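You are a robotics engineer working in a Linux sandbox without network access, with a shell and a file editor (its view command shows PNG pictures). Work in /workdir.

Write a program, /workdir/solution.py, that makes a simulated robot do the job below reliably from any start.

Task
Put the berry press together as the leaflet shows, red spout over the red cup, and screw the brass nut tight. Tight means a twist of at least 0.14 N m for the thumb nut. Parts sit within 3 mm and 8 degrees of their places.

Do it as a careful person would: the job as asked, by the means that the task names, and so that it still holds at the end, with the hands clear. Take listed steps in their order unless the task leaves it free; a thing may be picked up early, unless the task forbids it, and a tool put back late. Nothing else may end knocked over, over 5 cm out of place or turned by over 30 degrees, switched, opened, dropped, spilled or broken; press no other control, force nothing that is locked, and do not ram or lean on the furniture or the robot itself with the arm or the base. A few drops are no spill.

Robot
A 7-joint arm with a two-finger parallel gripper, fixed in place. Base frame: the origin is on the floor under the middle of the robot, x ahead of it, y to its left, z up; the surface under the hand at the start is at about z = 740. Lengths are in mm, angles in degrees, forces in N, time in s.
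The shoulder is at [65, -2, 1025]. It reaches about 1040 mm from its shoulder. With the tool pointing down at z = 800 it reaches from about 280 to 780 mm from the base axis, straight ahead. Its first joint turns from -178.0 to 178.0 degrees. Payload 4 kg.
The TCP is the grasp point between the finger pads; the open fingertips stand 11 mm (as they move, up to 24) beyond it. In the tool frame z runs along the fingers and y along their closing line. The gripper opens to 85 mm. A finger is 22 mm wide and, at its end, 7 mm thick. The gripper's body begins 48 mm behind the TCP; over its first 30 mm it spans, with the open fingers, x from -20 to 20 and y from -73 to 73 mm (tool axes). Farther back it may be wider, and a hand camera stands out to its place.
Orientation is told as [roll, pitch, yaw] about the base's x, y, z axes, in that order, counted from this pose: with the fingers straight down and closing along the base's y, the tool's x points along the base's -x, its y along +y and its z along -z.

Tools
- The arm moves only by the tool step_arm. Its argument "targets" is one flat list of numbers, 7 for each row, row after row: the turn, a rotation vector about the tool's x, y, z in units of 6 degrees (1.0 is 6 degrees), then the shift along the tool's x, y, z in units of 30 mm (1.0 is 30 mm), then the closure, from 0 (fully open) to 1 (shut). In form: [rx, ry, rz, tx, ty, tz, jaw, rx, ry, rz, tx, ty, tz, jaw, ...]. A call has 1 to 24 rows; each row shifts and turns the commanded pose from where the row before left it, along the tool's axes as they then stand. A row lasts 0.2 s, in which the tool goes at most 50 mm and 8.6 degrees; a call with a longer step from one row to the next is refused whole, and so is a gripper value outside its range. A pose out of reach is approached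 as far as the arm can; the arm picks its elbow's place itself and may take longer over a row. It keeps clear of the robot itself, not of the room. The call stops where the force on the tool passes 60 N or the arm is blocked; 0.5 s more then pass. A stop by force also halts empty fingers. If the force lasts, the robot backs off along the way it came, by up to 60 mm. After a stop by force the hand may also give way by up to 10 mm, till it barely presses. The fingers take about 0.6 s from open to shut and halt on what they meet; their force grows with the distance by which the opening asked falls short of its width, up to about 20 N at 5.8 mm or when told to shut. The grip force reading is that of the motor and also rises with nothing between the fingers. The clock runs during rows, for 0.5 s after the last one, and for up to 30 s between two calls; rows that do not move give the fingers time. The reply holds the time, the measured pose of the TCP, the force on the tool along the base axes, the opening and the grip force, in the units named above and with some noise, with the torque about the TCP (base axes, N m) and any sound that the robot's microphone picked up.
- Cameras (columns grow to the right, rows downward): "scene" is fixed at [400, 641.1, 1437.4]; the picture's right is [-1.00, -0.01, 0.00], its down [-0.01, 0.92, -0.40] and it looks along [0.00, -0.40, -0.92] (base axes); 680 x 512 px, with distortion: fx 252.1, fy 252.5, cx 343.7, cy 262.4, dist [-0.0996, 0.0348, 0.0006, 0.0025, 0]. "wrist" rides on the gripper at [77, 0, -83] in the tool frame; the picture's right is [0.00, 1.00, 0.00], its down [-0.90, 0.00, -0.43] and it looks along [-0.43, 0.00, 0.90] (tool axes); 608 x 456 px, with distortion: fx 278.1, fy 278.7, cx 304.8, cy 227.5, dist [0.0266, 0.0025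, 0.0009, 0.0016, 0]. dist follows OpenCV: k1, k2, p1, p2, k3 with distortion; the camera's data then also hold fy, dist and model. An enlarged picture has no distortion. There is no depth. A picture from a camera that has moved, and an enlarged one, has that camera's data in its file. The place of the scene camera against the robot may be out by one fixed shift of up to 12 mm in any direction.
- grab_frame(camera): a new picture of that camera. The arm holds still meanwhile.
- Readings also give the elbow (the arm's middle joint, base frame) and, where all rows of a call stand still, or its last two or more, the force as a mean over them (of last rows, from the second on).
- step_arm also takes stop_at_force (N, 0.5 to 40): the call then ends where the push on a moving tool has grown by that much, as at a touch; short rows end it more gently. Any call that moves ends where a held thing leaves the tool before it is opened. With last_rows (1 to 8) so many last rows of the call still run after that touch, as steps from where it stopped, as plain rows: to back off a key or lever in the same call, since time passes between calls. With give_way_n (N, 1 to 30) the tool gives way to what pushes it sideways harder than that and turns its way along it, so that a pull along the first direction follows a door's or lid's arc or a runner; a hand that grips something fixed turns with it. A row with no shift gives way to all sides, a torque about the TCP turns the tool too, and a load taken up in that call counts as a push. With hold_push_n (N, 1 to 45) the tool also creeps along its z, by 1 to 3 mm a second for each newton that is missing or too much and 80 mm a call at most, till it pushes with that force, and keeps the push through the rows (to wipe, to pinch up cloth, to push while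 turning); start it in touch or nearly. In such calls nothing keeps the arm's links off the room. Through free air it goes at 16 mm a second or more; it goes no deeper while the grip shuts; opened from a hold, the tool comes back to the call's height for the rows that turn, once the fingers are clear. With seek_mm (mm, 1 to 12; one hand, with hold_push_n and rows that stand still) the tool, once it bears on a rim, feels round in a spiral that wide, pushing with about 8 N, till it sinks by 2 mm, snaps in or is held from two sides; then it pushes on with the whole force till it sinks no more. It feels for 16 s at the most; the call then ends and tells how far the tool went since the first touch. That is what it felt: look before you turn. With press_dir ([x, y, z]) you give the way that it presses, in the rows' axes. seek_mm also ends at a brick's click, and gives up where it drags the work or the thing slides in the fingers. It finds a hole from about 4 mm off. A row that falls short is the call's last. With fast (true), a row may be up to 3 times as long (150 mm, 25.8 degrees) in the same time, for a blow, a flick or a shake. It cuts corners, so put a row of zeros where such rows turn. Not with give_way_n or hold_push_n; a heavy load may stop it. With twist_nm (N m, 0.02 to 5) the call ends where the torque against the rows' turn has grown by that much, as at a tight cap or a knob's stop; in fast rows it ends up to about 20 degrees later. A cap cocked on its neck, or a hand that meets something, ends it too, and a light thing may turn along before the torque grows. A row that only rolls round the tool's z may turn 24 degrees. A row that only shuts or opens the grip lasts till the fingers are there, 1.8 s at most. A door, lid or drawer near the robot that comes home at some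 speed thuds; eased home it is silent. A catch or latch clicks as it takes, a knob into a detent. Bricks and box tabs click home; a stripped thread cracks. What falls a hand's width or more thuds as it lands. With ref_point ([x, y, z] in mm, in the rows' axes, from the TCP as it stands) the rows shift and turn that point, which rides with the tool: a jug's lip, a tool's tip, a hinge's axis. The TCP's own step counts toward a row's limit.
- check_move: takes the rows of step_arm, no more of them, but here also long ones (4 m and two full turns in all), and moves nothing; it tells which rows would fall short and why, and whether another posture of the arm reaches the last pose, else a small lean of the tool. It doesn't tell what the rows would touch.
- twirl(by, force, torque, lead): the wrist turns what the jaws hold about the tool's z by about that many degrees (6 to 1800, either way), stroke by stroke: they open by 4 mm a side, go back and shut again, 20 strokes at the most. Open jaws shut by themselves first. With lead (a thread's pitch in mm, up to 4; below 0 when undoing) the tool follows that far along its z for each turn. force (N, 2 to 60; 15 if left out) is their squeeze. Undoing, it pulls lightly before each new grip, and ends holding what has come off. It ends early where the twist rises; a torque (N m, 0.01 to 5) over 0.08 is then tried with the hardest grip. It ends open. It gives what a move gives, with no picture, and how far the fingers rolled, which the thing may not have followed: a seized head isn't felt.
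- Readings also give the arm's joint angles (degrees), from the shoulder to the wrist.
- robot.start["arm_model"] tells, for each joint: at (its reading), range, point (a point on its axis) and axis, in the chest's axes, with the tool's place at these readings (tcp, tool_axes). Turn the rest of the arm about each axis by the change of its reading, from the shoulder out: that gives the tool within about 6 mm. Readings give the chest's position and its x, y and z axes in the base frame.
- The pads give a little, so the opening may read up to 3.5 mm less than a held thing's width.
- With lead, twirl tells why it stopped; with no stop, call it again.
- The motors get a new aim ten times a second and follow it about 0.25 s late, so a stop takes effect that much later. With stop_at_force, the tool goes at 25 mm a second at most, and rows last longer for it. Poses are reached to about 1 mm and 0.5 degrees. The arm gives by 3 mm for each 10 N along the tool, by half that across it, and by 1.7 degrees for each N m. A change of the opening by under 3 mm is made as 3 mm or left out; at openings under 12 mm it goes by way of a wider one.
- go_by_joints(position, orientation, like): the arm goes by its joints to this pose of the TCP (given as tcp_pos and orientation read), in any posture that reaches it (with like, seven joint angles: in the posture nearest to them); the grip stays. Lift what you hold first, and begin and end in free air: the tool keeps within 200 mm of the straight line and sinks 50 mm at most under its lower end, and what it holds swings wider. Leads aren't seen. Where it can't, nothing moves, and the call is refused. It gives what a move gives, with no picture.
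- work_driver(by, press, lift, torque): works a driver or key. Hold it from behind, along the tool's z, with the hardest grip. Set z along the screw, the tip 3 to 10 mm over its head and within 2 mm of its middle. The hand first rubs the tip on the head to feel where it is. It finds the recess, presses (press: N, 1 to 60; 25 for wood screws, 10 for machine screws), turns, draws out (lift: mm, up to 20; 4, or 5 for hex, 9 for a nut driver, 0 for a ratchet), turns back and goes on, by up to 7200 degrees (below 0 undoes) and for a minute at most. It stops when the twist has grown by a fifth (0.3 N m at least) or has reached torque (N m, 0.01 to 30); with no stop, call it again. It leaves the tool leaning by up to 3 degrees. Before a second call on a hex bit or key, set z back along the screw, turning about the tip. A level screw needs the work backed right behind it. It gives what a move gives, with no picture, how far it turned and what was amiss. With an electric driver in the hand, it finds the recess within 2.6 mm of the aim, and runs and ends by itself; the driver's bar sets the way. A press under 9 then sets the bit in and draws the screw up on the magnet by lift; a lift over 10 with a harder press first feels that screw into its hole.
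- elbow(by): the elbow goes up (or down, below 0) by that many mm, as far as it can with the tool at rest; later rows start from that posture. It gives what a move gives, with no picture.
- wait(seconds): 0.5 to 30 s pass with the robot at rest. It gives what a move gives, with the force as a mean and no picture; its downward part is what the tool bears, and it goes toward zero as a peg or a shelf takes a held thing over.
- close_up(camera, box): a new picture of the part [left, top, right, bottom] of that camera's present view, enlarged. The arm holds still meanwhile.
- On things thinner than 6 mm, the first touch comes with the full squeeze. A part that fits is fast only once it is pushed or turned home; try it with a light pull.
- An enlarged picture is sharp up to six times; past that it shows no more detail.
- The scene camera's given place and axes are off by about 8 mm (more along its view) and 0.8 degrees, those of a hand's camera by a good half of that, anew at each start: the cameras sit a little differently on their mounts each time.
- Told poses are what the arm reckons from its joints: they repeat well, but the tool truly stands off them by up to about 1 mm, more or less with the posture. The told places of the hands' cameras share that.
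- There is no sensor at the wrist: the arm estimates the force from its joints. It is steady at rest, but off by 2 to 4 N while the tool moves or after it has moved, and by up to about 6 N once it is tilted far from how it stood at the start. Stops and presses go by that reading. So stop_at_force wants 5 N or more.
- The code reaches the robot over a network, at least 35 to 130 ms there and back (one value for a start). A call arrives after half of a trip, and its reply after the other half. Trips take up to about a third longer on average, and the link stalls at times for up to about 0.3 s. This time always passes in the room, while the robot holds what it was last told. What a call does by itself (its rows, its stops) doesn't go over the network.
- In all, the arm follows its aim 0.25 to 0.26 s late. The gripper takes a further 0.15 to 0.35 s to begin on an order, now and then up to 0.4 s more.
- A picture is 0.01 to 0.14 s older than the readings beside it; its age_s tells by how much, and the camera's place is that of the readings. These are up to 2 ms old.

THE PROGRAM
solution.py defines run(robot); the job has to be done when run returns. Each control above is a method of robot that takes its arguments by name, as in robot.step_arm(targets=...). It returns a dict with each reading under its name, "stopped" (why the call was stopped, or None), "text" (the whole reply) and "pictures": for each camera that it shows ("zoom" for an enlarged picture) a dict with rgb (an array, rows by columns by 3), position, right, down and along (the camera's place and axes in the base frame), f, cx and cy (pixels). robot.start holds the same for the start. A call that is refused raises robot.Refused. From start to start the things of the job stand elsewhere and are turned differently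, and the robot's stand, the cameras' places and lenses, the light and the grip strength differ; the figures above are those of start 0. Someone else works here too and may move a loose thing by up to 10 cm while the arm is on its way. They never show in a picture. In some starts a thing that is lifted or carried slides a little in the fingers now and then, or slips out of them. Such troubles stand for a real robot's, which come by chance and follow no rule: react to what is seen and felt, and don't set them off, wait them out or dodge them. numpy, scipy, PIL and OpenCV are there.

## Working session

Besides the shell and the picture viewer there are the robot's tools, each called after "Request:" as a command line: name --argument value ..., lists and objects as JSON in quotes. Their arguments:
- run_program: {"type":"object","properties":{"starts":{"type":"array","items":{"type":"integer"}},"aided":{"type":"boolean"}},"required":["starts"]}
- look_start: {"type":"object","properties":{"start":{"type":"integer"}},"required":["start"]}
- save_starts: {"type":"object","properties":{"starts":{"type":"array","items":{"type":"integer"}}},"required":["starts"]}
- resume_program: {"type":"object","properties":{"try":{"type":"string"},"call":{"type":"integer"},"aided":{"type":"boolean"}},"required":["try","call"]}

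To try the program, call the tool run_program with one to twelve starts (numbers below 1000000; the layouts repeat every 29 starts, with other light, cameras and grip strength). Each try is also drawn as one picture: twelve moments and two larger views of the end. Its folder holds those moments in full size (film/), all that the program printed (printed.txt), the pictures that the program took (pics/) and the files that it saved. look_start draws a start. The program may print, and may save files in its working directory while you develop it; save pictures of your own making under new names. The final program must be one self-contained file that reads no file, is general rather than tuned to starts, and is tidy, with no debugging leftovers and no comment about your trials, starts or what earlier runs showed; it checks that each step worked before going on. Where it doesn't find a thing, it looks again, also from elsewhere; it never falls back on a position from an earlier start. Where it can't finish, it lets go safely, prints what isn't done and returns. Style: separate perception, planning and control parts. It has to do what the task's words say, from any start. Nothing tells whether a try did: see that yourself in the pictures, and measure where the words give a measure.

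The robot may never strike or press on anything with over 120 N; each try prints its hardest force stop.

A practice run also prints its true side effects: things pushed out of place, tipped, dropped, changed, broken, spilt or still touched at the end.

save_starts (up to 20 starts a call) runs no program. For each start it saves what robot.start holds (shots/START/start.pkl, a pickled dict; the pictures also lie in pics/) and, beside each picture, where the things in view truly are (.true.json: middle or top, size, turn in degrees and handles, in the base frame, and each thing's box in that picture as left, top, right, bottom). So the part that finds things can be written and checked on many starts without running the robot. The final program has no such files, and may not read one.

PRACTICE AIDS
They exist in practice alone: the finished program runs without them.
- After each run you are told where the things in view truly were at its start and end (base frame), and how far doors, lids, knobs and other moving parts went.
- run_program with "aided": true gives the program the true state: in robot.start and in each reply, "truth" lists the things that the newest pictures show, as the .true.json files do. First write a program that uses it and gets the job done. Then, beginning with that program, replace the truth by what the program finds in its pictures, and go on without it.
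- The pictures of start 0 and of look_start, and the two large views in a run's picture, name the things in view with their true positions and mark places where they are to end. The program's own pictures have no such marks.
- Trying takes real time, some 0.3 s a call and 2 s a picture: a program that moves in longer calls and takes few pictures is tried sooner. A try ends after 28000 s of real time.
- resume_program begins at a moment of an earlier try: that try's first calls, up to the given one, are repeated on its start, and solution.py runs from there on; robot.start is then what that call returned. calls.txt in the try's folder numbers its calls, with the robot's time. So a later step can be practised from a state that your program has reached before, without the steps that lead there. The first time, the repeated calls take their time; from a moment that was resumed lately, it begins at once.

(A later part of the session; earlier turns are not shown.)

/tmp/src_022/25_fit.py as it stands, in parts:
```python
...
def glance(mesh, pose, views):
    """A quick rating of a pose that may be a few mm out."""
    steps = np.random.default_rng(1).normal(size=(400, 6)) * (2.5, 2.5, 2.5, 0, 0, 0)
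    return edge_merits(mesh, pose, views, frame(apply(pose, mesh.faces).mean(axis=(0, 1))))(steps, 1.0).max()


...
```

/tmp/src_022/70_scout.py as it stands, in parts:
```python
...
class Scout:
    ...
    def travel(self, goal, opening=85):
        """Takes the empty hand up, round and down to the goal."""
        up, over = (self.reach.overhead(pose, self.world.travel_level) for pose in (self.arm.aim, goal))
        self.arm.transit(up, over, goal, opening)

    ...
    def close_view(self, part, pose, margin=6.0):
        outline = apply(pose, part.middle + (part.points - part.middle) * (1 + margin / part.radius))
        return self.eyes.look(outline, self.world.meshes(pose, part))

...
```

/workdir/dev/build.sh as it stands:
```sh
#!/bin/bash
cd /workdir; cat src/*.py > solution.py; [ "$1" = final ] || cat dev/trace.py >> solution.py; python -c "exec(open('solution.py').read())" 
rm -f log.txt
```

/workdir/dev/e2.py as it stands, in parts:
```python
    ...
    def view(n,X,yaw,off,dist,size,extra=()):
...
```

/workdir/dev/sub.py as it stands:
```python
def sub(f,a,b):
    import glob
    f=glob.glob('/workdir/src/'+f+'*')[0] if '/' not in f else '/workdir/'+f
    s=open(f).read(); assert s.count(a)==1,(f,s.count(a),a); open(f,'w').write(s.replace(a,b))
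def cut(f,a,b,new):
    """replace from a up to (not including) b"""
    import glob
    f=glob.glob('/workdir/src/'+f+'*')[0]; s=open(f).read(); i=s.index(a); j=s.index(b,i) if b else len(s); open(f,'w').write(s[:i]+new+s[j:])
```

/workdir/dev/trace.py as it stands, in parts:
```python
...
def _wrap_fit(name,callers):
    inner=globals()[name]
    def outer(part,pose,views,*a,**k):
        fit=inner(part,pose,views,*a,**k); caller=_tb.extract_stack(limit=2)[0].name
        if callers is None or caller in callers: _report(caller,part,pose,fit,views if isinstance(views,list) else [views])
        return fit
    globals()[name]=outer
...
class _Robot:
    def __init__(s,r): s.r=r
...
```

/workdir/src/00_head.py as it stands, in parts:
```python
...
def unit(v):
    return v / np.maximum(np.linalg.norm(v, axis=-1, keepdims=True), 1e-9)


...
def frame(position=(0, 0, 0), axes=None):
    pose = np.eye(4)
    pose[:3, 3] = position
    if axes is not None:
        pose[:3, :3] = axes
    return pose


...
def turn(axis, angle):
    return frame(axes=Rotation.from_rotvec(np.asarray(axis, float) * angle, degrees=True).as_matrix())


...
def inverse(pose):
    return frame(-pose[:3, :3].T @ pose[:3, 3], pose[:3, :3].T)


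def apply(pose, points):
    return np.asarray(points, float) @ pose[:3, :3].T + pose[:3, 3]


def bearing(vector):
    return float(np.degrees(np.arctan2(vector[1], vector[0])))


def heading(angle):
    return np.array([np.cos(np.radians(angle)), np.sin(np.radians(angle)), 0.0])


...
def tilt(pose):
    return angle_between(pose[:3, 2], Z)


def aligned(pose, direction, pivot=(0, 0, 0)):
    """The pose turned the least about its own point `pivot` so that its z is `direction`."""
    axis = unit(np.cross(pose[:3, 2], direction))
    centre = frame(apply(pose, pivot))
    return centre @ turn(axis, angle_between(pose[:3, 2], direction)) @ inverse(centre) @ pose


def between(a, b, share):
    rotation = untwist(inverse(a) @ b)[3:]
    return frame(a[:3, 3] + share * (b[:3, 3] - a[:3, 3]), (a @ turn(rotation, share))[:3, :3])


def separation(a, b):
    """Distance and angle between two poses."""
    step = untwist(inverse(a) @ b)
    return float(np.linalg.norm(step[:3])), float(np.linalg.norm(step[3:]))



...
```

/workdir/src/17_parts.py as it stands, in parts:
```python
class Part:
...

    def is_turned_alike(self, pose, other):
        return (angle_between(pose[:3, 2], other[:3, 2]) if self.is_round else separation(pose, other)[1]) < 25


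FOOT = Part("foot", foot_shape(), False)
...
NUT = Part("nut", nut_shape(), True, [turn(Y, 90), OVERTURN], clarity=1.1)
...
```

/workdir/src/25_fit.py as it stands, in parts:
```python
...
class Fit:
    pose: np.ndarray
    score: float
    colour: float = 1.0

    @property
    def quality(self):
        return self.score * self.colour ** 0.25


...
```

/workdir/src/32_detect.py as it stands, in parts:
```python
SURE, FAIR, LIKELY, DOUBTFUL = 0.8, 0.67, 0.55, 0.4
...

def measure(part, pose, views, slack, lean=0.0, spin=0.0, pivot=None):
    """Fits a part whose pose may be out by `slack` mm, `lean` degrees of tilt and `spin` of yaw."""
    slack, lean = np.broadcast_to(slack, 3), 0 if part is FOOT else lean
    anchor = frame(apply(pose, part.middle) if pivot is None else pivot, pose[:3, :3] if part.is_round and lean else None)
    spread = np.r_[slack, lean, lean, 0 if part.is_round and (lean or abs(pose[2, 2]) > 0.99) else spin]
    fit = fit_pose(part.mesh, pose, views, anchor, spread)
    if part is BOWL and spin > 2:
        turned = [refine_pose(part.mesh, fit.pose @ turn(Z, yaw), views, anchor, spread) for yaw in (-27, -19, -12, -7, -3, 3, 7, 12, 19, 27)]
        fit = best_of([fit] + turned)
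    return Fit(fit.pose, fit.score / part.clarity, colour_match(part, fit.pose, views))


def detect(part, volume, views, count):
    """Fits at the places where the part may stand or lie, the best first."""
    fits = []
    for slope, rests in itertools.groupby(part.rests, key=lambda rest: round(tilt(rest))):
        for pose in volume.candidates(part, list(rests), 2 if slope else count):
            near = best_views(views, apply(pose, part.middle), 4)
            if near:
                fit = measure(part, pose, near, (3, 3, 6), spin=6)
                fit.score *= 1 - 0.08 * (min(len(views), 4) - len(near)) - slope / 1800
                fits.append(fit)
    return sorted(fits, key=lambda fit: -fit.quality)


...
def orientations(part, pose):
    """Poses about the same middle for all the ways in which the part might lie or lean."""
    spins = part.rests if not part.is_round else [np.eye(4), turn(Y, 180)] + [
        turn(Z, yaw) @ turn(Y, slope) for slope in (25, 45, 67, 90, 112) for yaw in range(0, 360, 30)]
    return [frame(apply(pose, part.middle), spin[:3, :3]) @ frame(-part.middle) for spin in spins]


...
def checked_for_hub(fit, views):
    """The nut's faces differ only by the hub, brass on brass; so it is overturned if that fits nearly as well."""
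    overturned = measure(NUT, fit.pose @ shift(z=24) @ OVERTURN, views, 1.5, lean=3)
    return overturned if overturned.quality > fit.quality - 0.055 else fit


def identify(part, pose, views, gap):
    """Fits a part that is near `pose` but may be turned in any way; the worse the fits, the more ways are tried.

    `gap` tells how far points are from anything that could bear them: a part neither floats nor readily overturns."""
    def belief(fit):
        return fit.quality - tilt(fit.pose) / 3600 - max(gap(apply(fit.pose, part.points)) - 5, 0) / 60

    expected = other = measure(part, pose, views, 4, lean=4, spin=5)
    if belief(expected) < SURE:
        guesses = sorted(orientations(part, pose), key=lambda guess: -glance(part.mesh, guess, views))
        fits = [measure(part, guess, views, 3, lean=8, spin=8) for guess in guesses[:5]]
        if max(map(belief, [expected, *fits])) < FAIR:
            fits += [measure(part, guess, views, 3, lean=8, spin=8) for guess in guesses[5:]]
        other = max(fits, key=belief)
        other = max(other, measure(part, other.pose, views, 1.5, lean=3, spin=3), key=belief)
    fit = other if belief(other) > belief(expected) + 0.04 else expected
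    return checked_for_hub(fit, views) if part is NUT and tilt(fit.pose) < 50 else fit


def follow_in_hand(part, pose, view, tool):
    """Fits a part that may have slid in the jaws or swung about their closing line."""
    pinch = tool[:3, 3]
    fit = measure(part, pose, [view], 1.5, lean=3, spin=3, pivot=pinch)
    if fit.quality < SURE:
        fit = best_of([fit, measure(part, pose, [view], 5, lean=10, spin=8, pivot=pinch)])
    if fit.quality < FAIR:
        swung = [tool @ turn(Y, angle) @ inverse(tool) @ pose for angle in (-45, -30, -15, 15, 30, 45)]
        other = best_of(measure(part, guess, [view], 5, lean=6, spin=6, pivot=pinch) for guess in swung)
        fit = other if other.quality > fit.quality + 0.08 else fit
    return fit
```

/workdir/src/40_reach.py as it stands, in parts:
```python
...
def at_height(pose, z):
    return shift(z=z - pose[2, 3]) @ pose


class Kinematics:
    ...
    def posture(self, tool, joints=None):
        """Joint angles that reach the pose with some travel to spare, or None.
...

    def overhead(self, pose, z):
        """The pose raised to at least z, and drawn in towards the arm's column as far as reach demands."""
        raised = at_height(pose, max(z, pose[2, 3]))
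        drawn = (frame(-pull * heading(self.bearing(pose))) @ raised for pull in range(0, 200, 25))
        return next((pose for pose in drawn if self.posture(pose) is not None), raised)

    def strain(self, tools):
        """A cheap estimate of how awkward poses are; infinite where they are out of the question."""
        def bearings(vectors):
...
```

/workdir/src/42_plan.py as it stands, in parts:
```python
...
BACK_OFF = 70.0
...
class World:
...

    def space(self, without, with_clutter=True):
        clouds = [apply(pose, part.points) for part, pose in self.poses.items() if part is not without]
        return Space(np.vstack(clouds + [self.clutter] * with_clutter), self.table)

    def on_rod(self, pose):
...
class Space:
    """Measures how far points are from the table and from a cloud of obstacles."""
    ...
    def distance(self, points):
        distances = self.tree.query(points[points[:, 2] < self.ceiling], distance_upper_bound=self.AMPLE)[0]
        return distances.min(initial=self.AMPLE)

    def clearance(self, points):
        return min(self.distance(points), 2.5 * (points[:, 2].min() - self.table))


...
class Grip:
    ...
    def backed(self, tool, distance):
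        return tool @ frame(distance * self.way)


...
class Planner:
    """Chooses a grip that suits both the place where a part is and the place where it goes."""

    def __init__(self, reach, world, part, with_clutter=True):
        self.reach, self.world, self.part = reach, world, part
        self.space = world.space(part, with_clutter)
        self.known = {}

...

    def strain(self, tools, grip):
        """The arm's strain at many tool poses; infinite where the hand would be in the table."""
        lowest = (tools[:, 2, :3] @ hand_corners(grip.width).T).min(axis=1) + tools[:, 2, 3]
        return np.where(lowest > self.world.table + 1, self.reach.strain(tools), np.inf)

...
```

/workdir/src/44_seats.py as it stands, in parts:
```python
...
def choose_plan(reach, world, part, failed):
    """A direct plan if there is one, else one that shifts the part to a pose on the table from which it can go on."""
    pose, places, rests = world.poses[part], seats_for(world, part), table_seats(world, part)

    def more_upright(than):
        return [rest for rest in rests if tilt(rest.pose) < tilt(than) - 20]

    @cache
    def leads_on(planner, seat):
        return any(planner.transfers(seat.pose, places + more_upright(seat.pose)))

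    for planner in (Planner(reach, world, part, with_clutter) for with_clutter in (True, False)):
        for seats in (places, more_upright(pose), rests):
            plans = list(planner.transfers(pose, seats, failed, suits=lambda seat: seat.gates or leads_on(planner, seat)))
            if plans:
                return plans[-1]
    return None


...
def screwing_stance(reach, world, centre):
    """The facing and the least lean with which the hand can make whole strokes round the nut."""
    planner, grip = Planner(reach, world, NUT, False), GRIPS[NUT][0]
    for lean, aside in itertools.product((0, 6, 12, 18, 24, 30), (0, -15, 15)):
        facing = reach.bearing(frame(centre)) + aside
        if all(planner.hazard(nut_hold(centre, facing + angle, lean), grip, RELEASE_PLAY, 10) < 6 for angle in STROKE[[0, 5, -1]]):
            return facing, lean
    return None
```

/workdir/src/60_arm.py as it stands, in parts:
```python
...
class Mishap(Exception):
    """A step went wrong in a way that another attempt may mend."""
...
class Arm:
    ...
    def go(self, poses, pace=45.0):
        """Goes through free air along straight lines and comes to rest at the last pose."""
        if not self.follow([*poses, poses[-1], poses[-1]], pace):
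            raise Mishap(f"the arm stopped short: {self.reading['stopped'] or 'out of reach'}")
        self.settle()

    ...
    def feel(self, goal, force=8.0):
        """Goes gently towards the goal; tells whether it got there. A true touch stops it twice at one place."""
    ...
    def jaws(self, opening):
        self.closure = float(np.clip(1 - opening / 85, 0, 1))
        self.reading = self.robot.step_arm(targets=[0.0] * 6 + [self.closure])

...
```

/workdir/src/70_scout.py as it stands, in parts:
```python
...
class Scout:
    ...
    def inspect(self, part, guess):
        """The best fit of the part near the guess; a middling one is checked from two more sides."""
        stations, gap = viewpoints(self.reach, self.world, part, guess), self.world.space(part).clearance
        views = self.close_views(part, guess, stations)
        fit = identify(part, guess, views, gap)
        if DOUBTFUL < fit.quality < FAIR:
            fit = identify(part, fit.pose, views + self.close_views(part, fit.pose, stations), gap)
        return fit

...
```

```bash
cd /workdir; cat src/80*; cat dev/trace.py; cat dev/sab.py; cat dev/sabuild.sh dev/l.sh dev/l2.sh
```

```text
class Fitter:
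    """Picks up one part and puts it into its seat."""

    NUDGES = ((0, 0, 0), (0, 0, 0), (1.2, 0, 3), (-1.2, 0, -3), (0, 1.2, 3), (0, -1.2, -3))

    def __init__(self, scout, part):
        self.scout, self.arm, self.reach, self.world, self.part = scout, scout.arm, scout.reach, scout.world, part
        self.plan, self.held, self.origin, self.failed = None, None, None, []
        self.seat_in_doubt = self.seat_rechecked = False

    def fit(self):
        """Works on the part until the pictures show it in its place."""
        trouble = "it wouldn't stay in its place"
        for _ in range(ATTEMPTS):
            try:
                self.scout.locate(self.part)
                if self.seat_in_doubt and not is_seated(self.world, self.part):
                    self.scout.locate_foot()
                    self.seat_in_doubt, self.seat_rechecked = False, True
                if is_seated(self.world, self.part):
                    self.world.fitted.add(self.part)
                    return
                if self.part is CRANK and not self.world.on_rod(self.world.poses[CRANK]):
                    self.scout.locate_square()
                self.plan = choose_plan(self.reach, self.world, self.part, self.failed)
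                if self.plan is None:
                    raise Mishap("there is no safe way to take hold of it")
                self.pick_up()
                self.put_down(self.carry(self.plan.seat), self.plan.drop)
            except Mishap as mishap:
                trouble = mishap
                self.recover()
        raise Impasse(f"the {self.part.name} could not be fitted: {trouble}")

    def pick_up(self):
        """Closes in on the part, looking on the way whether it is still there, and lifts it."""
        grip, pose = self.plan.grip, self.world.poses[self.part]
        self.failed.append(pose @ inverse(self.plan.held))
        self.scout.travel(grip.backed(pose @ inverse(self.plan.held), BACK_OFF), grip.width + 2 * grip.play)
        for back in (BACK_OFF, 28):
            self.arm.go([grip.backed(pose @ inverse(self.plan.held), back)], 15)
            fit = measure(self.part, pose, [self.scout.close_view(self.part, pose)], (1.5, 1.5, 0), spin=1.5)
            if fit.quality < DOUBTFUL or separation(fit.pose, pose)[0] > 4:
                self.failed.pop()
                self.arm.go([grip.backed(pose @ inverse(self.plan.held), BACK_OFF)], 15)
                raise Mishap("it is no longer where it was")
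            pose = fit.pose
        if not self.arm.feel(pose @ inverse(self.plan.held), 9):
            self.arm.follow([grip.backed(self.arm.aim, BACK_OFF)], 10)
            raise Mishap("the hand met something on its way")
        self.arm.jaws(0)
        if abs(self.arm.opening - grip.width) > 6:
            self.let_go()
            raise Mishap("the jaws didn't close on it as planned")
        self.held, self.origin = inverse(self.arm.tool) @ pose, pose
        if pose[2, 3] < self.world.table + 5:
            self.world.vacated.append(apply(pose, self.part.middle))
        self.arm.go([shift(z=self.world.rise(pose, self.plan.seat.pose)) @ self.arm.aim], 8)
        self.watch()
        self.failed.pop()

    def watch(self):
        """Measures the part in the jaws and returns its pose."""
        pose = self.arm.tool @ self.held
        fit = follow_in_hand(self.part, pose, self.scout.close_view(self.part, pose, 10), self.arm.tool)
        if fit.quality < DOUBTFUL or not self.is_holding():
            raise Mishap("it isn't in the jaws as it should be")
        self.held = inverse(self.arm.tool) @ fit.pose
        return fit.pose

    def is_holding(self):
        return self.held is not None and self.arm.opening > self.plan.grip.width / 2

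    def hold_at(self, pose):
        """The tool's pose that puts the held part at this pose."""
        return pose @ inverse(self.held)

    def bring(self, goal):
        """Takes the tool to the goal by a way on which the held part clears everything."""
        load = np.vstack([apply(self.held, self.part.points), hand_points(self.plan.grip.width)])
        self.arm.transit(*Planner(self.reach, self.world, self.part).route(self.arm.aim, self.arm.joints, goal, load), goal)

    def carry(self, seat):
        """Brings the part over its seat; returns the seat as it is seen from there."""
        over, threads = shift(z=seat.entry) @ seat.pose, self.world.on_rod(seat.pose)
        if threads and self.world.on_rod(self.origin):
            start = self.arm.aim @ self.held
            self.arm.go([self.hold_at(between(start, over, k / 12)) for k in range(1, 13)])
            return seat
        goal = shift(z=10) @ self.hold_at(over)
        landmark, pose = (SQUARE, self.world.poses[SQUARE]) if self.part is CRANK else (ROD, self.world.poses[FOOT])
        screens = [hand_shape(self.arm.opening)[0], self.part.mesh.at(self.held)]
        station = sighting_pose(self.reach, goal, screens, apply(pose, landmark.middle)) if threads else None
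        self.bring(goal if station is None else station)
        self.seat_in_doubt = bool(seat.gates)
        if station is not None:
            seat = replace(seat, pose=self.sight(landmark, pose) @ seat.pose)
        self.watch()
        self.arm.go([shift(z=10 + seat.entry) @ self.hold_at(seat.pose)], 20)
        return seat

    def sight(self, landmark, pose):
        """The small move of the seat that a close look at the rod's tip or the auger's square calls for."""
        screens = [self.part.mesh.at(self.arm.tool @ self.held)] + self.world.meshes(pose, self.part, FOOT, SQUARE)
        view = self.scout.eyes.look(apply(pose, landmark.points), [] if landmark is SQUARE else screens)
        fit = measure(landmark, pose, [view], (1.2, 1.2, 0), spin=1.5)
        if fit.score > LIKELY and separation(fit.pose, pose)[0] < 3.5:
            return fit.pose @ inverse(pose)
        if not self.seat_rechecked:
            raise Mishap(f"the {landmark.name} isn't where it was")
        return np.eye(4)

    def put_down(self, seat, drop):
        """Lowers the part past the heights at which it may catch, then into its seat, and lets go."""
        def lower(pose, height):
            self.arm.feel(self.hold_at(shift(z=height) @ pose))
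            return self.watch()[2, 3] < pose[2, 3] + height + 3.2

        for gate in seat.gates:
            for x, y, yaw in self.NUDGES:
                lower(seat.pose, gate + 6)
                if lower(seat.pose @ shift(x, y) @ turn(Z, 0 if self.part.is_round else yaw), max(gate - 8, drop)):
                    break
            else:
                self.failed.append(self.arm.aim)
                raise Mishap("it catches on the way into its place")
        self.arm.feel(self.hold_at(shift(z=drop - 1) @ seat.pose))
        self.world.note(self.part, seat.pose)
        self.let_go()

    def let_go(self):
        grip = self.plan.grip
        self.held = None
        self.arm.jaws(grip.width + 2 * RELEASE_PLAY)
        self.arm.go([grip.backed(self.arm.aim, BACK_OFF)], 12)

    def recover(self):
        """Frees the hand after a mishap: a part still in the jaws is set down, a lost one is expected below them."""
        if self.held is None:
            return
        self.arm.jaws(0)
        pose = self.arm.tool @ self.held
        with suppress(Mishap):
            if self.is_holding():
                self.world.note(self.part, pose)
                self.set_aside()
            else:
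                over_seat = np.linalg.norm((pose - self.plan.seat.pose)[:2, 3]) < 8
                self.world.note(self.part, self.plan.seat.pose if over_seat else at_height(pose, self.world.table - 200))
        with suppress(Mishap):
            self.let_go()

    def set_aside(self):
        """Lowers the held part onto a free place on the table, or else onto the place that it came from."""
        planner, seats = Planner(self.reach, self.world, self.part), table_seats(self.world, self.part)
        plan = seats and planner.best_put(planner.releases(seats), self.plan.grip, self.held)
        pose = plan.seat.pose if plan else self.origin
        if self.world.on_rod(self.arm.aim @ self.held):
            self.arm.go([shift(z=self.world.rise(self.arm.aim @ self.held, pose) + 10) @ self.arm.aim], 8)
        if not self.world.on_rod(pose):
            self.bring(shift(z=50) @ self.hold_at(pose))
        self.arm.feel(shift(z=-4) @ self.hold_at(pose))
        self.world.note(self.part, pose)


def screw_down(scout, torque):
    """Screws the nut down in quarter turns about the rod; tells whether it then resists with that torque."""
    arm, world, opening = scout.arm, scout.world, 29 + 2 * RELEASE_PLAY
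    height = (inverse(world.poses[FOOT]) @ world.poses[NUT])[2, 3]
    centre, travel = apply(world.poses[NUT], (0, 0, 11.5)), max(height - NUT_HOME, 0)
    stance = screwing_stance(scout.reach, world, centre)
    if stance is None:
        raise Impasse("the hand can't turn the nut where the press stands")
    facing, lean = stance
    scout.travel(nut_hold(centre, facing, lean) @ shift(z=-BACK_OFF), opening)
    try:
        if not arm.feel(nut_hold(centre, facing, lean)):
            raise Mishap("the hand met something on its way to the nut")
        for stroke in range(int(4 * travel / THREAD_PITCH) + 6):
            level = centre - Z * min(stroke * THREAD_PITCH / 4, travel)
            arc = [nut_hold(level, facing + angle, lean) for angle in STROKE]
            arm.go(arc[::-1] if stroke else arc[5::-1])
            arm.jaws(0)
            arm.follow(arc[1:])
            arm.jaws(opening)
        arm.go(arc[:5:-1])
        return arm.meets_twist(torque)
    finally:
        arm.jaws(opening)
        arm.go([arm.aim @ shift(z=-BACK_OFF)], 12)


def tighten(scout):
    """Turns the nut until it resists and the pictures show it down on the crank."""
    world = scout.world
    for torque in (0.22, 0.22, 0.22, 0.2, 0.18, 0.17):
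        resists = False
        with suppress(Mishap):
            resists = screw_down(scout, torque)
        scout.locate(NUT)
        if not world.on_rod(world.poses[NUT]):
            Fitter(scout, NUT).fit()
            continue
        world.fitted.add(NUT)
        if resists and (inverse(world.poses[FOOT]) @ world.poses[NUT])[2, 3] < NUT_HOME + 1.5:
            return
    raise Impasse("the nut did not come tight")


def run(robot):
    arm, world = Arm(robot), World(740.0)
    scout = Scout(arm, world)
    try:
        scout.survey(scout.find_foot())
        scout.locate_foot()
        for part in list(PLACES) * 2:
            if part not in world.fitted:
                Fitter(scout, part).fit()
        tighten(scout)
        print("The press is put together and its nut is tight.")
    except (Impasse, robot.Refused) as trouble:
        arm.follow([at_height(arm.aim, max(arm.aim[2, 3], world.travel_level))])
        missing = [part.name for part in PLACES if part not in world.fitted]
        print(f"Not done: {trouble}. Still to fit: {', '.join(missing) or 'nothing'}; the nut is not known to be tight.")


# ---- development trace (not part of the final program) ----
import time as _time, json as _json, pickle as _pickle, traceback as _tb
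_LOG=open('log.txt','w'); _S={'truth':{}, 'n':0,'arm':None}
_NAMES={'foot':'berry press foot','bowl':'press bowl','sieve':'cone sieve','crank':'berry press crank','nut':'thumb nut','rod':'berry press foot',"auger's square":'auger'}
def _log(*a):
    arm=_S['arm']; print(f"[{arm.reading['time'] if arm else 0:.0f}]",*a,file=_LOG,flush=True)
def _f(v,k=1): return '('+' '.join(f'{x:.{k}f}' for x in np.ravel(v))+')'
def _draw(part,pose,views,tag):
    ims=[]
    for v in views:
        im=v.rgb[...,::-1].copy(); p,w=visible_edges(part.mesh,pose,v,400)
        if len(p):
            for u in v.project(apply(pose,p)).round().astype(int): im[u[1]:u[1]+2,u[0]:u[0]+2]=(255,0,255)
        ims.append(im)
    _S['n']+=1; cv2.imwrite(f"o{_S['n']:03d}_{part.name.split()[0][:5]}_{tag}.jpg",np.hstack(ims)); return _S['n']
def _report(tag,part,pose,fit,views):
    t=_S['truth'].get(_NAMES.get(part.name,part.name)); e=''
    if t and 'centre' in t:
        ref=apply(fit.pose,part.middle if part is not ROD and part is not SQUARE else (FOOT if part is ROD else AUGER).middle)
        e=f"err{_f(ref-np.array(t['centre']))} ttilt {t.get('tilt')} dyaw {wrap(bearing(fit.pose[:3,0])-t['yaw'],90 if part is SQUARE else 360):.1f}" 
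    d=untwist(fit.pose@inverse(pose))[3:]
    _log(f"o{_draw(part,fit.pose,views,tag)} {tag} {part.name} s{fit.score:.2f} c{fit.colour:.2f} at{_f(fit.pose[:3,3])} tilt {tilt(fit.pose):.1f} moved{_f((fit.pose-pose)[:3,3])}{_f(d)}",e)
    _pickle.dump(dict(part=part.name,pose=pose,fit=fit.pose,views=[(v.index,v.tool,v.opening) for v in views],mount=views[0].mount,world={p.name:q for p,q in _S['world'].poses.items()},truth=t),open(f"o{_S['n']:03d}.pkl",'wb'))
def _wrap_fit(name,callers):
    inner=globals()[name]
    def outer(part,pose,views,*a,**k):
        fit=inner(part,pose,views,*a,**k); caller=_tb.extract_stack(limit=2)[0].name
        if callers is None or caller in callers: _report(caller,part,pose,fit,views if isinstance(views,list) else [views])
        return fit
    globals()[name]=outer
_wrap_fit('identify',None); _wrap_fit('follow_in_hand',None); _wrap_fit('measure',('pick_up','sight','locate_square'))
def _after(cls,name,fn):
    inner=getattr(cls,name) if cls else globals()[name]
    def outer(*a,**k):
        r=inner(*a,**k); fn(r,*a,**k); return r
    if cls: setattr(cls,name,outer)
    else: globals()[name]=outer
def _looked(v,eyes,*a,**k):
    _S['pic']=_S.get('pic',0)+1; v.index,v.tool,v.opening=_S['pic'],eyes.arm.tool,eyes.arm.opening
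    lag=separation(v.told,v.tool@eyes.camera)
    if lag[0]>1.3: _log('  crept',_f(lag))
def _followed(ok,arm,poses,*a,**k):
    r=arm.reading; d,an=separation(arm.tool,poses[-1])
    if not ok or d>2: _log('  follow',ok,k or '',f'off{_f((arm.tool-poses[-1])[:3,3])} {an:.1f}deg at',_f(r['tcp_pos'],0),'F',_f(r['ft_force']),'w',r['grip_width'],_f(r['joint angles'],0),'' if ok else (r['stopped'] or '')[:110],[l[:300] for l in r['text'].split('\n') if 'reach' in l or 'sound' in l or 'heard' in l])
    elif 'sound' in r['text'] or 'heard' in r['text']: _log('  sound',[l[:200] for l in r['text'].split('\n') if 'sound' in l or 'heard' in l])
def _planned(p,reach,world,part,failed):
    f=lambda T:f"{wrap(bearing(T[:3,0])-reach.bearing(T)):.0f}/{180-tilt(T):.0f}"
    _log('PLAN',part.name,None if p is None else f"c{p.cost:.1f} {f(world.poses[part]@inverse(p.held))}>{f(p.seat.pose@inverse(p.held))} d{p.drop} S{p.seat.cost:.0f} play{p.grip.play} seat{_f(p.seat.pose[:3,3])}")
    _pickle.dump(({q.name:v for q,v in world.poses.items()},world.clutter,world.vacated),open(f"w{_S['n']:03d}.pkl",'wb'))
_after(Eyes,'look',_looked); _after(Arm,'follow',_followed); _after(None,'choose_plan',_planned)
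_after(Arm,'__init__',lambda r,a,robot:_S.update(arm=a)); _after(World,'__init__',lambda r,w,*a:_S.update(world=w))
_after(Arm,'jaws',lambda r,a,o:_log('  shut',a.opening) if o==0 and _tb.extract_stack(limit=4)[1].name!='screw_down' else None)
_after(Arm,'meets_twist',lambda r,a,t:_log('twist',t,r,a.reading.get('fingers rolled'),a.reading['stopped']))
_after(None,'calibrate',lambda r,v:_log('mount',_f(untwist(r),2)))
_after(None,'detect',lambda r,p,vol,v,*a:_log('detect',p.name,len(v),[f'{f.quality:.2f}{_f(f.pose[:2,3],0)}' for f in r[:3]]))
def _mishap(self,*a):
    Exception.__init__(self,*a); _log('MISHAP',*a); _S.setdefault('mishaps',[]).append(str(a[0])[:40])
Mishap.__init__=_mishap
_run=run
class _Robot:
    def __init__(s,r): s.r=r
    def __getattr__(s,n):
        f=getattr(s.r,n)
        if n in ('elbow','go_by_joints'):
            def e(**k):
                a=_S['arm']; j=a.reading['joint angles']
                try: r=f(**k)
                except Exception as x: _log('  REFUSED',n,x,_f(j,0),_f(k.get('like',0),0)); raise
                (n=='elbow' or r['stopped'] or np.abs(np.array(r['joint angles'])-k['like']).max()>20 or abs(j[2])>25 or abs(j[4])>110) and _log('  ',n,_f(j,0),'->',_f(r['joint angles'],0),_f(separation(a.tool,tool_pose(r))),round(r['time']-a.reading['time'],1),r['stopped'] or ''); return r
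            return e
        if n not in ('grab_frame','close_up'): return f
        def g(**k):
            r=f(**k); _S['truth'].update({t['name']:t for t in r.get('truth') or []}); return r
        return g
def run(robot):
    robot=_Robot(robot)
    try: _run(robot)
    except Exception: _log(_tb.format_exc()); print(_tb.format_exc()[-600:])
    print(_S.get('mishaps'),round(_time.process_time()))

# ---- development harness: drops each part once on purpose to exercise the recovery ----
_rng=np.random.default_rng(SEED)
_dropped=set(); _carry=Fitter.carry
def _sab_carry(self,seat):
    arm=self.arm
    if self.part in _dropped or self.part.name.split()[0] not in SAB: return _carry(self,seat)
    if 'seeded' not in _S:
        global _rng; _rng=np.random.default_rng(SEED+int(abs(arm.robot.start['tcp_pos'][0])*10)); _S['seeded']=1
    _dropped.add(self.part); mode=_rng.choice(MODES)
    if mode=='tilt':
        for k in range(30):
            want=_rng.uniform(60,150); centre=frame(apply(arm.aim@self.held,self.part.middle))
            goal=shift(z=45)@centre@turn(heading(_rng.uniform(0,360)),want*(1-k/60))@inverse(centre)@arm.aim
            sp=self.world.space(self.part); pts=np.vstack([hand_points(85),apply(self.held,self.part.points)])
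            if self.reach.strain(goal)<6 and self.reach.track([between(shift(z=45)@arm.aim,goal,j/8) for j in range(9)],arm.joints) is not None and all(sp.clearance(apply(between(shift(z=45)@arm.aim,goal,j/8),pts))>8 for j in range(9)):
                arm.go([shift(z=45)@arm.aim,goal]); break
    else:
        goal=shift(z=seat.entry+10)@self.hold_at(seat.pose)
        if mode=='mid':
            goal=between(arm.aim,goal,_rng.uniform(.4,.9)); goal=at_height(goal,max(goal[2,3],(shift(z=seat.entry+10)@self.hold_at(seat.pose))[2,3]))
        else: goal=frame(_rng.normal(size=3)*(6,6,0)+(0,0,15))@goal
        self.bring(goal)
    _log('SABOTAGE',self.part.name,mode,f'tilt {tilt(arm.aim@self.held):.0f}',_f((arm.aim@self.held)[:3,3],0))
    arm.jaws(min(self.plan.grip.width+24,85)); arm.robot.wait(seconds=1.0)
    raise Mishap('sabotage')
Fitter.carry=_sab_carry
tighten=lambda scout:None
_fit=Fitter.fit
def _sab_fit(self):
    if self.part in _S.setdefault('gave up',set()): return
    try: _fit(self); _log('FITTED',self.part.name)
    except Impasse as e:
        _log('GAVE UP',e); print('gave up',e); _S['gave up'].add(self.part)
        if self.part not in CUPS and self.part is not HOPPER: raise
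Fitter.fit=_sab_fit
#!/bin/bash
# sabuild.sh seed "modes" "parts"
cd /workdir; (cat src/*.py dev/trace.py; echo "SEED=$1; MODES='$2'.split(); SAB='$3'.split()"; cat dev/sab.py) > solution.py; python -c "exec(open('solution.py').read())"; rm -f log.txt
#!/bin/bash
# l.sh run from to : compact log between robot times
awk -F'[][]' -v a=${2:-0} -v b=${3:-99999} '$2>=a && $2<=b' /workdir/runs/$1/log.txt | sed -E 's/ moved\([^)]*\)\([^)]*\)//; s/; the commanded pose is now the measured one//; s/([0-9]{3})\.[0-9]/\1/g; s/ dyaw.*//' | cut -c1-${W:-170}
#!/bin/bash
/workdir/dev/l.sh "$@" | grep -v "shut\|go_by_joints (\|follow True" | sed -E 's/ s([01]\.[0-9]+) c[01]\.[0-9]+/ \1/; s/\.[0-9]\b//g' | cut -c1-${W:-130}
```

```bash
cd /workdir; cp -r src /tmp/src_024; python - <<'E'
exec(open('/workdir/dev/sub.py').read())
cut('32','def measure(part','    spread = np.r_',
'''def measure(part, pose, views, slack, lean=0.0, spin=0.0, pivot=None, facing=0.0):
    """Fits a part whose pose may be out by `slack` mm, `lean` degrees of tilt and `spin` of yaw.

    A threefold `slack` runs along the bearing `facing`, across it and upward."""
    slack, lean = np.broadcast_to(slack, 3), 0 if part is FOOT else lean
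    axes = pose if part.is_round and lean else turn(Z, facing)
    anchor = frame(apply(pose, part.middle) if pivot is None else pivot, axes[:3, :3])
''')
sub('32','''def detect(part, volume''','''def remeasure(part, pose, view, slack):
    """Corrects a pose by what one view can tell; a flat view tells nothing of the distance."""
    sight = unit(apply(pose, part.middle) - view.pose[:3, 3])
    slack = (slack, slack, 0) if sight[2] < -0.65 else (0, slack, slack)
    return measure(part, pose, [view], slack, spin=1.5, facing=bearing(sight))


def detect(part, volume''')
sub('25','''    colour: float = 1.0

    @property
    def quality(self):
        return self.score * self.colour ** 0.25''','''    colour: float = 1.0
    doubt: float = 0.0

    @property
    def quality(self):
        return self.score * self.colour ** 0.25 - self.doubt''')
cut('32','def identify(','def follow_in_hand','''def identify(part, pose, views, gap):
    """Fits a part that is near `pose` but may be turned in any way; the worse the fits, the more ways are tried.

    `gap` tells how far points are from anything that could bear them: a part neither floats nor readily overturns."""
    def borne(guess, slack, lean, spin):
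        fit = measure(part, guess, views, slack, lean, spin)
        return replace(fit, doubt=max(gap(apply(fit.pose, part.points)) - 4, 0) / 30)

    def belief(fit):
        return fit.quality - tilt(fit.pose) / 3600

    expected = other = borne(pose, 4, 4, 5)
    if belief(expected) < SURE:
        guesses = sorted(orientations(part, pose), key=lambda guess: -glance(part.mesh, guess, views))
        fits = [borne(guess, 3, 8, 8) for guess in guesses[:5]]
        if max(map(belief, [expected, *fits])) < FAIR:
            fits += [borne(guess, 3, 8, 8) for guess in guesses[5:]]
        other = max(fits, key=belief)
        other = max(other, borne(other.pose, 1.5, 3, 3), key=belief)
    fit = other if belief(other) > belief(expected) + 0.04 else expected
    return checked_for_hub(fit, views) if part is NUT and tilt(fit.pose) < 50 else fit


''')
sub('17','''    def is_turned_alike(''','''    def distance(self, pose, other):
        return float(np.linalg.norm(apply(pose, self.middle) - apply(other, self.middle)))

    def is_turned_alike(''')
sub('42','''    def space(self, without, with_clutter=True):
        clouds = [apply(pose, part.points) for part, pose in self.poses.items() if part is not without]
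        return Space(np.vstack(clouds + [self.clutter] * with_clutter), self.table)
''','''    def space(self, without, clutter_height=np.inf):
        clouds = [apply(pose, part.points) for part, pose in self.poses.items() if part is not without]
        return Space(np.vstack(clouds + [self.clutter[self.clutter[:, 2] < self.table + clutter_height]]), self.table)
''')
sub('42','''    def clearance(self, points):''','''    def gap(self, points):
        return min(self.distance(points), points[:, 2].min() - self.table)

    def clearance(self, points):
        """Like `gap`, but the table, whose height is well known, may be come nearer to."""''')
sub('42','''    def __init__(self, reach, world, part, with_clutter=True):
        self.reach, self.world, self.part = reach, world, part
        self.space = world.space(part, with_clutter)''','''    def __init__(self, reach, world, part, clutter_height=np.inf):
        self.reach, self.world, self.part = reach, world, part
        self.space = world.space(part, clutter_height)''')
sub('44','(Planner(reach, world, part, with_clutter) for with_clutter in (True, False))','(Planner(reach, world, part), Planner(reach, world, part, clutter_height=0))')
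sub('44','Planner(reach, world, NUT, False)','Planner(reach, world, NUT, clutter_height=0)')
sub('70','self.world.space(part).clearance','self.world.space(part, clutter_height=18).gap')
cut('40','    def overhead(','    def strain(','''    def overhead(self, pose, z):
        """The pose raised to at least z, and drawn in towards the arm's column or righted as far as reach demands."""
        raised = at_height(pose, max(z, pose[2, 3]))
        eased = (frame(-pull * heading(self.bearing(pose))) @ between(raised, aligned(raised, -Z), share)
                 for share, pull in itertools.product((0, 0.35, 0.7), (0, 25, 50, 80, 120, 170)))
        return next((pose for pose in eased if self.posture(pose) is not None), raised)

''')
cut('80','    def pick_up(self):','        if not self.arm.feel(pose @ inverse','''    def approach(self):
        """Closes in on the part, looking on the way whether it is still there; returns its pose.

        One poor view doesn't count against a place that has been confirmed since the last such view."""
        grip, pose = self.plan.grip, self.world.poses[self.part]
        confirmed = self.doubted is not None and self.part.distance(self.doubted, pose) < 4
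        self.scout.travel(grip.backed(pose @ inverse(self.plan.held), BACK_OFF), grip.width + 2 * grip.play)
        for back in (BACK_OFF, 28):
            self.arm.go([grip.backed(pose @ inverse(self.plan.held), back)], 15)
            fit = remeasure(self.part, pose, self.scout.close_view(self.part, pose), 1.5)
            if fit.quality > DOUBTFUL and self.part.distance(fit.pose, pose) < 4.5:
                pose = fit.pose
            elif not confirmed:
                self.doubted = self.world.poses[self.part]
                self.failed.pop()
                self.arm.go([grip.backed(pose @ inverse(self.plan.held), BACK_OFF)], 15)
                raise Mishap("it is no longer where it was")
        return pose

    def pick_up(self):
        """Grips the part and lifts it. The grip counts as failed until the part is seen in the jaws."""
        self.failed.append(self.world.poses[self.part] @ inverse(self.plan.held))
        grip, pose = self.plan.grip, self.approach()
''')
sub('80','''        self.plan, self.held, self.origin, self.failed = None, None, None, []
''','''        self.plan = self.held = self.origin = self.doubted = None
        self.failed = []
''')
sub('80','''        fit = measure(landmark, pose, [view], (1.2, 1.2, 0), spin=1.5)
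        if fit.score > LIKELY and separation(fit.pose, pose)[0] < 3.5:
            return fit.pose @ inverse(pose)''','''        fit = remeasure(landmark, pose, view, 1.2)
        if fit.score > LIKELY and separation(fit.pose, pose)[0] < 3.5:
            return at_height(fit.pose, pose[2, 3]) @ inverse(pose)''')
sub('dev/trace.py',"_wrap_fit('measure',('pick_up','sight','locate_square'))","_wrap_fit('measure',('locate_square',)); _wrap_fit('remeasure',None)")
E
dev/build.sh; grep -n "with_clutter\|Planner(" dev/*.py | head; cat dev/p4.py; cat dev/p1.py
```

```text
dev/p2.py:8:pl=Planner(K,w,p,True); seat=seats_for(w,p)[0]; print(K.radius(seat.pose), w.poses[FOOT][2,3],w.poses[p][:3,3],K.limits.tolist())
"""Random dropped poses: how many transfers does the planner need?"""
exec(open('/workdir/dev/sv.py').read())
rng=np.random.default_rng(int(sys.argv[1])); names=sys.argv[3:]
def load(s):
    W,C=pickle.load(open(f'/workdir/dev/world{s}.pkl','rb')); K=Kinematics(pickle.load(open(f'/workdir/shots/{s}/start.pkl','rb')))
    w=World(740); w.poses={p:shift(z=max(0,740-apply(W[p.name],p.points)[:,2].min()))@W[p.name] for p in PARTS.values()}; L=apply(inverse(w.poses[FOOT]),C); w.clutter=C[(np.abs(L[:,0])>160)|(np.abs(L[:,1])>90)]
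    return K,w
for part in [p for p in PLACES if p.name.split()[0] in names]:
    kinds={}
    for r in part.rests: kinds.setdefault(round(tilt(r)),[]).append(r)
    for kind,rs in kinds.items():
        if kind==0: continue
        o=[]; t0=time.time()
        for n in range(int(sys.argv[2])):
            s=rng.choice(STARTS); K,w=load(s)
            for p in PLACES:
                w.vacated.append(apply(w.poses[p],p.middle))
                if p is part: break
                w.poses[p]=place_of(w,p)
            w.poses[SQUARE]=w.poses[AUGER]; sp=w.space(part)
            while True:
                a=rng.random(); c=w.vacated[-1]*a+(1-a)*w.poses[FOOT][:3,3]+rng.normal(size=3)*50
                pose=frame((c[0],c[1],740))@turn(Z,rng.random()*360)@rs[rng.integers(len(rs))]
                if sp.distance(apply(pose,part.points))>3 and np.any(np.abs(apply(inverse(w.poses[FOOT]),c)[:2])>(128,62)): break
            w.poses[part]=pose; d=f'{s}:'
            for step in range(6):
                pl=choose_plan(K,w,part,[])
                if pl is None: d+=f'NONE(gap{sp.distance(apply(pose,part.points)):.0f},r{K.radius(pose):.0f})'; break
                w.vacated.append(apply(w.poses[part],part.middle)); w.poses[part]=pl.seat.pose
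                if pl.seat.gates: d+='P'; break
                d+=f'{tilt(pl.seat.pose):.0f}>'
            o.append(d)
        print(part.name,kind,f'{(time.time()-t0)/len(o):.0f}s',' '.join(o),flush=True)
exec(open('/workdir/dev/sv.py').read())
for s in map(int,sys.argv[1:]):
    W,C=pickle.load(open(f'/workdir/dev/world{s}.pkl','rb')); K=Kinematics(pickle.load(open(f'/workdir/shots/{s}/start.pkl','rb')))
    w=World(740); w.poses={p:shift(z=max(0,740-apply(W[p.name],p.points)[:,2].min()))@W[p.name] for p in PARTS.values()}; L=apply(inverse(w.poses[FOOT]),C); w.clutter=C[(np.abs(L[:,0])>160)|(np.abs(L[:,1])>90)]; o=[]; t0=time.time()
    for p in PLACES:
        if p is CRANK: w.poses[SQUARE]=w.poses[AUGER]
        t=time.time(); pl=choose_plan(K,w,p,[])
        if pl is None: o.append(f'{p.name[:5]} NONE({time.time()-t:.0f}s)'); w.poses[p]=place_of(w,p); continue
        f=lambda T:f"{wrap(bearing(T[:3,0])-K.bearing(T)):.0f}/{180-tilt(T):.0f}"
        o.append(f"{p.name[:5]} c{pl.cost:.0f} {f(w.poses[p]@inverse(pl.held))}>{f(pl.seat.pose@inverse(pl.held))}"+(f" d{pl.drop}" if pl.drop else '')+(f" S{pl.seat.cost:.0f}" if pl.seat.cost>.7 else '')+(' n' if pl.grip.play<7 else ''))
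        w.poses[p]=pl.seat.pose if p is not BOWL else place_of(w,p)
    print(s,round(time.time()-t0),' | '.join(o),screwing_stance(K,w,apply(w.poses[FOOT],(0,0,233)))[1],flush=True)
```

```bash
cd /workdir; cat dev/sv.py; grep -h "PLAN.*None" runs/024_start1[23]/log.txt | cut -c1-60 | awk '{print $1,$3}' | tr '\n' ' '; ls runs/024_start12/w*.pkl runs/024_start13/w*.pkl | xargs -n1 basename | tr '\n' ' '
```

```text
import glob,json,pickle,time,sys
for f in sorted(glob.glob('/workdir/src/[0-5]*.py')): exec(open(f).read())
CAM=frame((76.8,0,-82.5),Rotation.from_matrix(np.array([[0,1,0],[-.9028,0,-.43],[-.43,0,.9028]]).T).as_matrix())
def pic(f):
    d=json.load(open(f[:-4]+'.json')); d['rgb']=cv2.imread(f)[...,::-1].copy(); return d
def survey(s,run='017',n=9):
    mount=np.eye(4); vs=[]
    for f in sorted(glob.glob(f'/workdir/runs/{run}_start{s}/pics/*_wrist.png'))[1:n+1]:
        v=View(pic(f),mount); v.tool=v.told@inverse(CAM); v.screens=[hand_shape(85)[0].at(v.tool)]; vs.append(v)
    return vs,mount,json.load(open(f'/workdir/runs/{run}_start{s}/truth.json'))
SHAPES={'berry press foot':foot_shape(),'pulp cup':cup_shape(CREAM),'juice cup':cup_shape(RED),'press bowl':bowl_shape(),'cone sieve':sieve_shape(),'auger':auger_shape(),'hopper':hopper_shape(),'berry press crank':crank_shape(),'thumb nut':nut_shape()}
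def true_pose(t):
    return shift(t['centre'][0],t['centre'][1],t['foot_top_z'][0])@turn(Z,t['yaw'])@shift({'berry press crank':-42,'press bowl':2,'auger':-1}.get(t['name'],0))
STARTS=[0,1,2,3,4,5,6,7,8,9,11,12]
def overlay(v,items,k=1.5):
    im=cv2.resize(v.rgb[...,::-1],None,fx=k,fy=k,interpolation=cv2.INTER_CUBIC)
    for mesh,pose in items:
        p,w=visible_edges(mesh,pose,v,600)
        for u in ((v.project(apply(pose,p))+0.5)*k-0.5).round().astype(int): im[u[1]:u[1]+1,u[0]:u[0]+1]=(255,0,255)
    return im
PARTS={'berry press foot':FOOT,'drying board':BOARD,'pulp cup':PULP_CUP,'juice cup':JUICE_CUP,'press bowl':BOWL,'cone sieve':SIEVE,'auger':AUGER,'hopper':HOPPER,'berry press crank':CRANK,'thumb nut':NUT}
MOUNTS=pickle.load(open('/workdir/dev/mounts.pkl','rb'))
ALL={p.name:p for p in (*PARTS.values(),ROD,SQUARE)}
def record(run,k):
    """A traced fit: its dict with real Views."""
    d=pickle.load(open(f'/workdir/runs/{run}/o{k:03d}.pkl','rb')); fs=[f for f in sorted(glob.glob(f'/workdir/runs/{run}/pics/*.png'),key=lambda f:int(f.split('/')[-1].split('_')[0])) if '/000_' not in f]
    d['part']=ALL[d['part']]; w=World(740); w.poses={ALL[n]:q for n,q in d['world'].items()}; vs=[]
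    for i,T,op in d['views']:
        v=View(pic(fs[i-1]),d['mount'],[hand_shape(min(op+1,85))[0].at(T)]+w.meshes(d['pose'],d['part'])); v.tool=T; v.file=fs[i-1]; vs.append(v)
    d['views']=vs; d['world']=w; d['tag']=glob.glob(f'/workdir/runs/{run}/o{k:03d}_*.jpg')[0].split('_',4)[-1][:-4] if True else ''
    return d
[225] pulp [241] pulp [258] pulp [274] pulp [291] pulp [307] pulp [324] pulp [340] pulp [357] pulp [530] juice [547] juice [562] juice [576] juice [592] juice [607] juice [624] juice [639] juice [653] juice [975] sieve [990] sieve [1002] sieve [1017] sieve [1031] sieve [1043] sieve [1058] sieve [1071] sieve [1085] sieve [1098] sieve w002.pkl w007.pkl w008.pkl w009.pkl w010.pkl w011.pkl w012.pkl w013.pkl w014.pkl w015.pkl w016.pkl w019.pkl w024.pkl w029.pkl w037.pkl w042.pkl w053.pkl w058.pkl w062.pkl w065.pkl w069.pkl w074.pkl w078.pkl w081.pkl w085.pkl w089.pkl w002.pkl w007.pkl w015.pkl w023.pkl w030.pkl w031.pkl w032.pkl w033.pkl w034.pkl w035.pkl w036.pkl w037.pkl w038.pkl w039.pkl w044.pkl w048.pkl w059.pkl w060.pkl w061.pkl w062.pkl w063.pkl w064.pkl w065.pkl w066.pkl w067.pkl w068.pkl 
```

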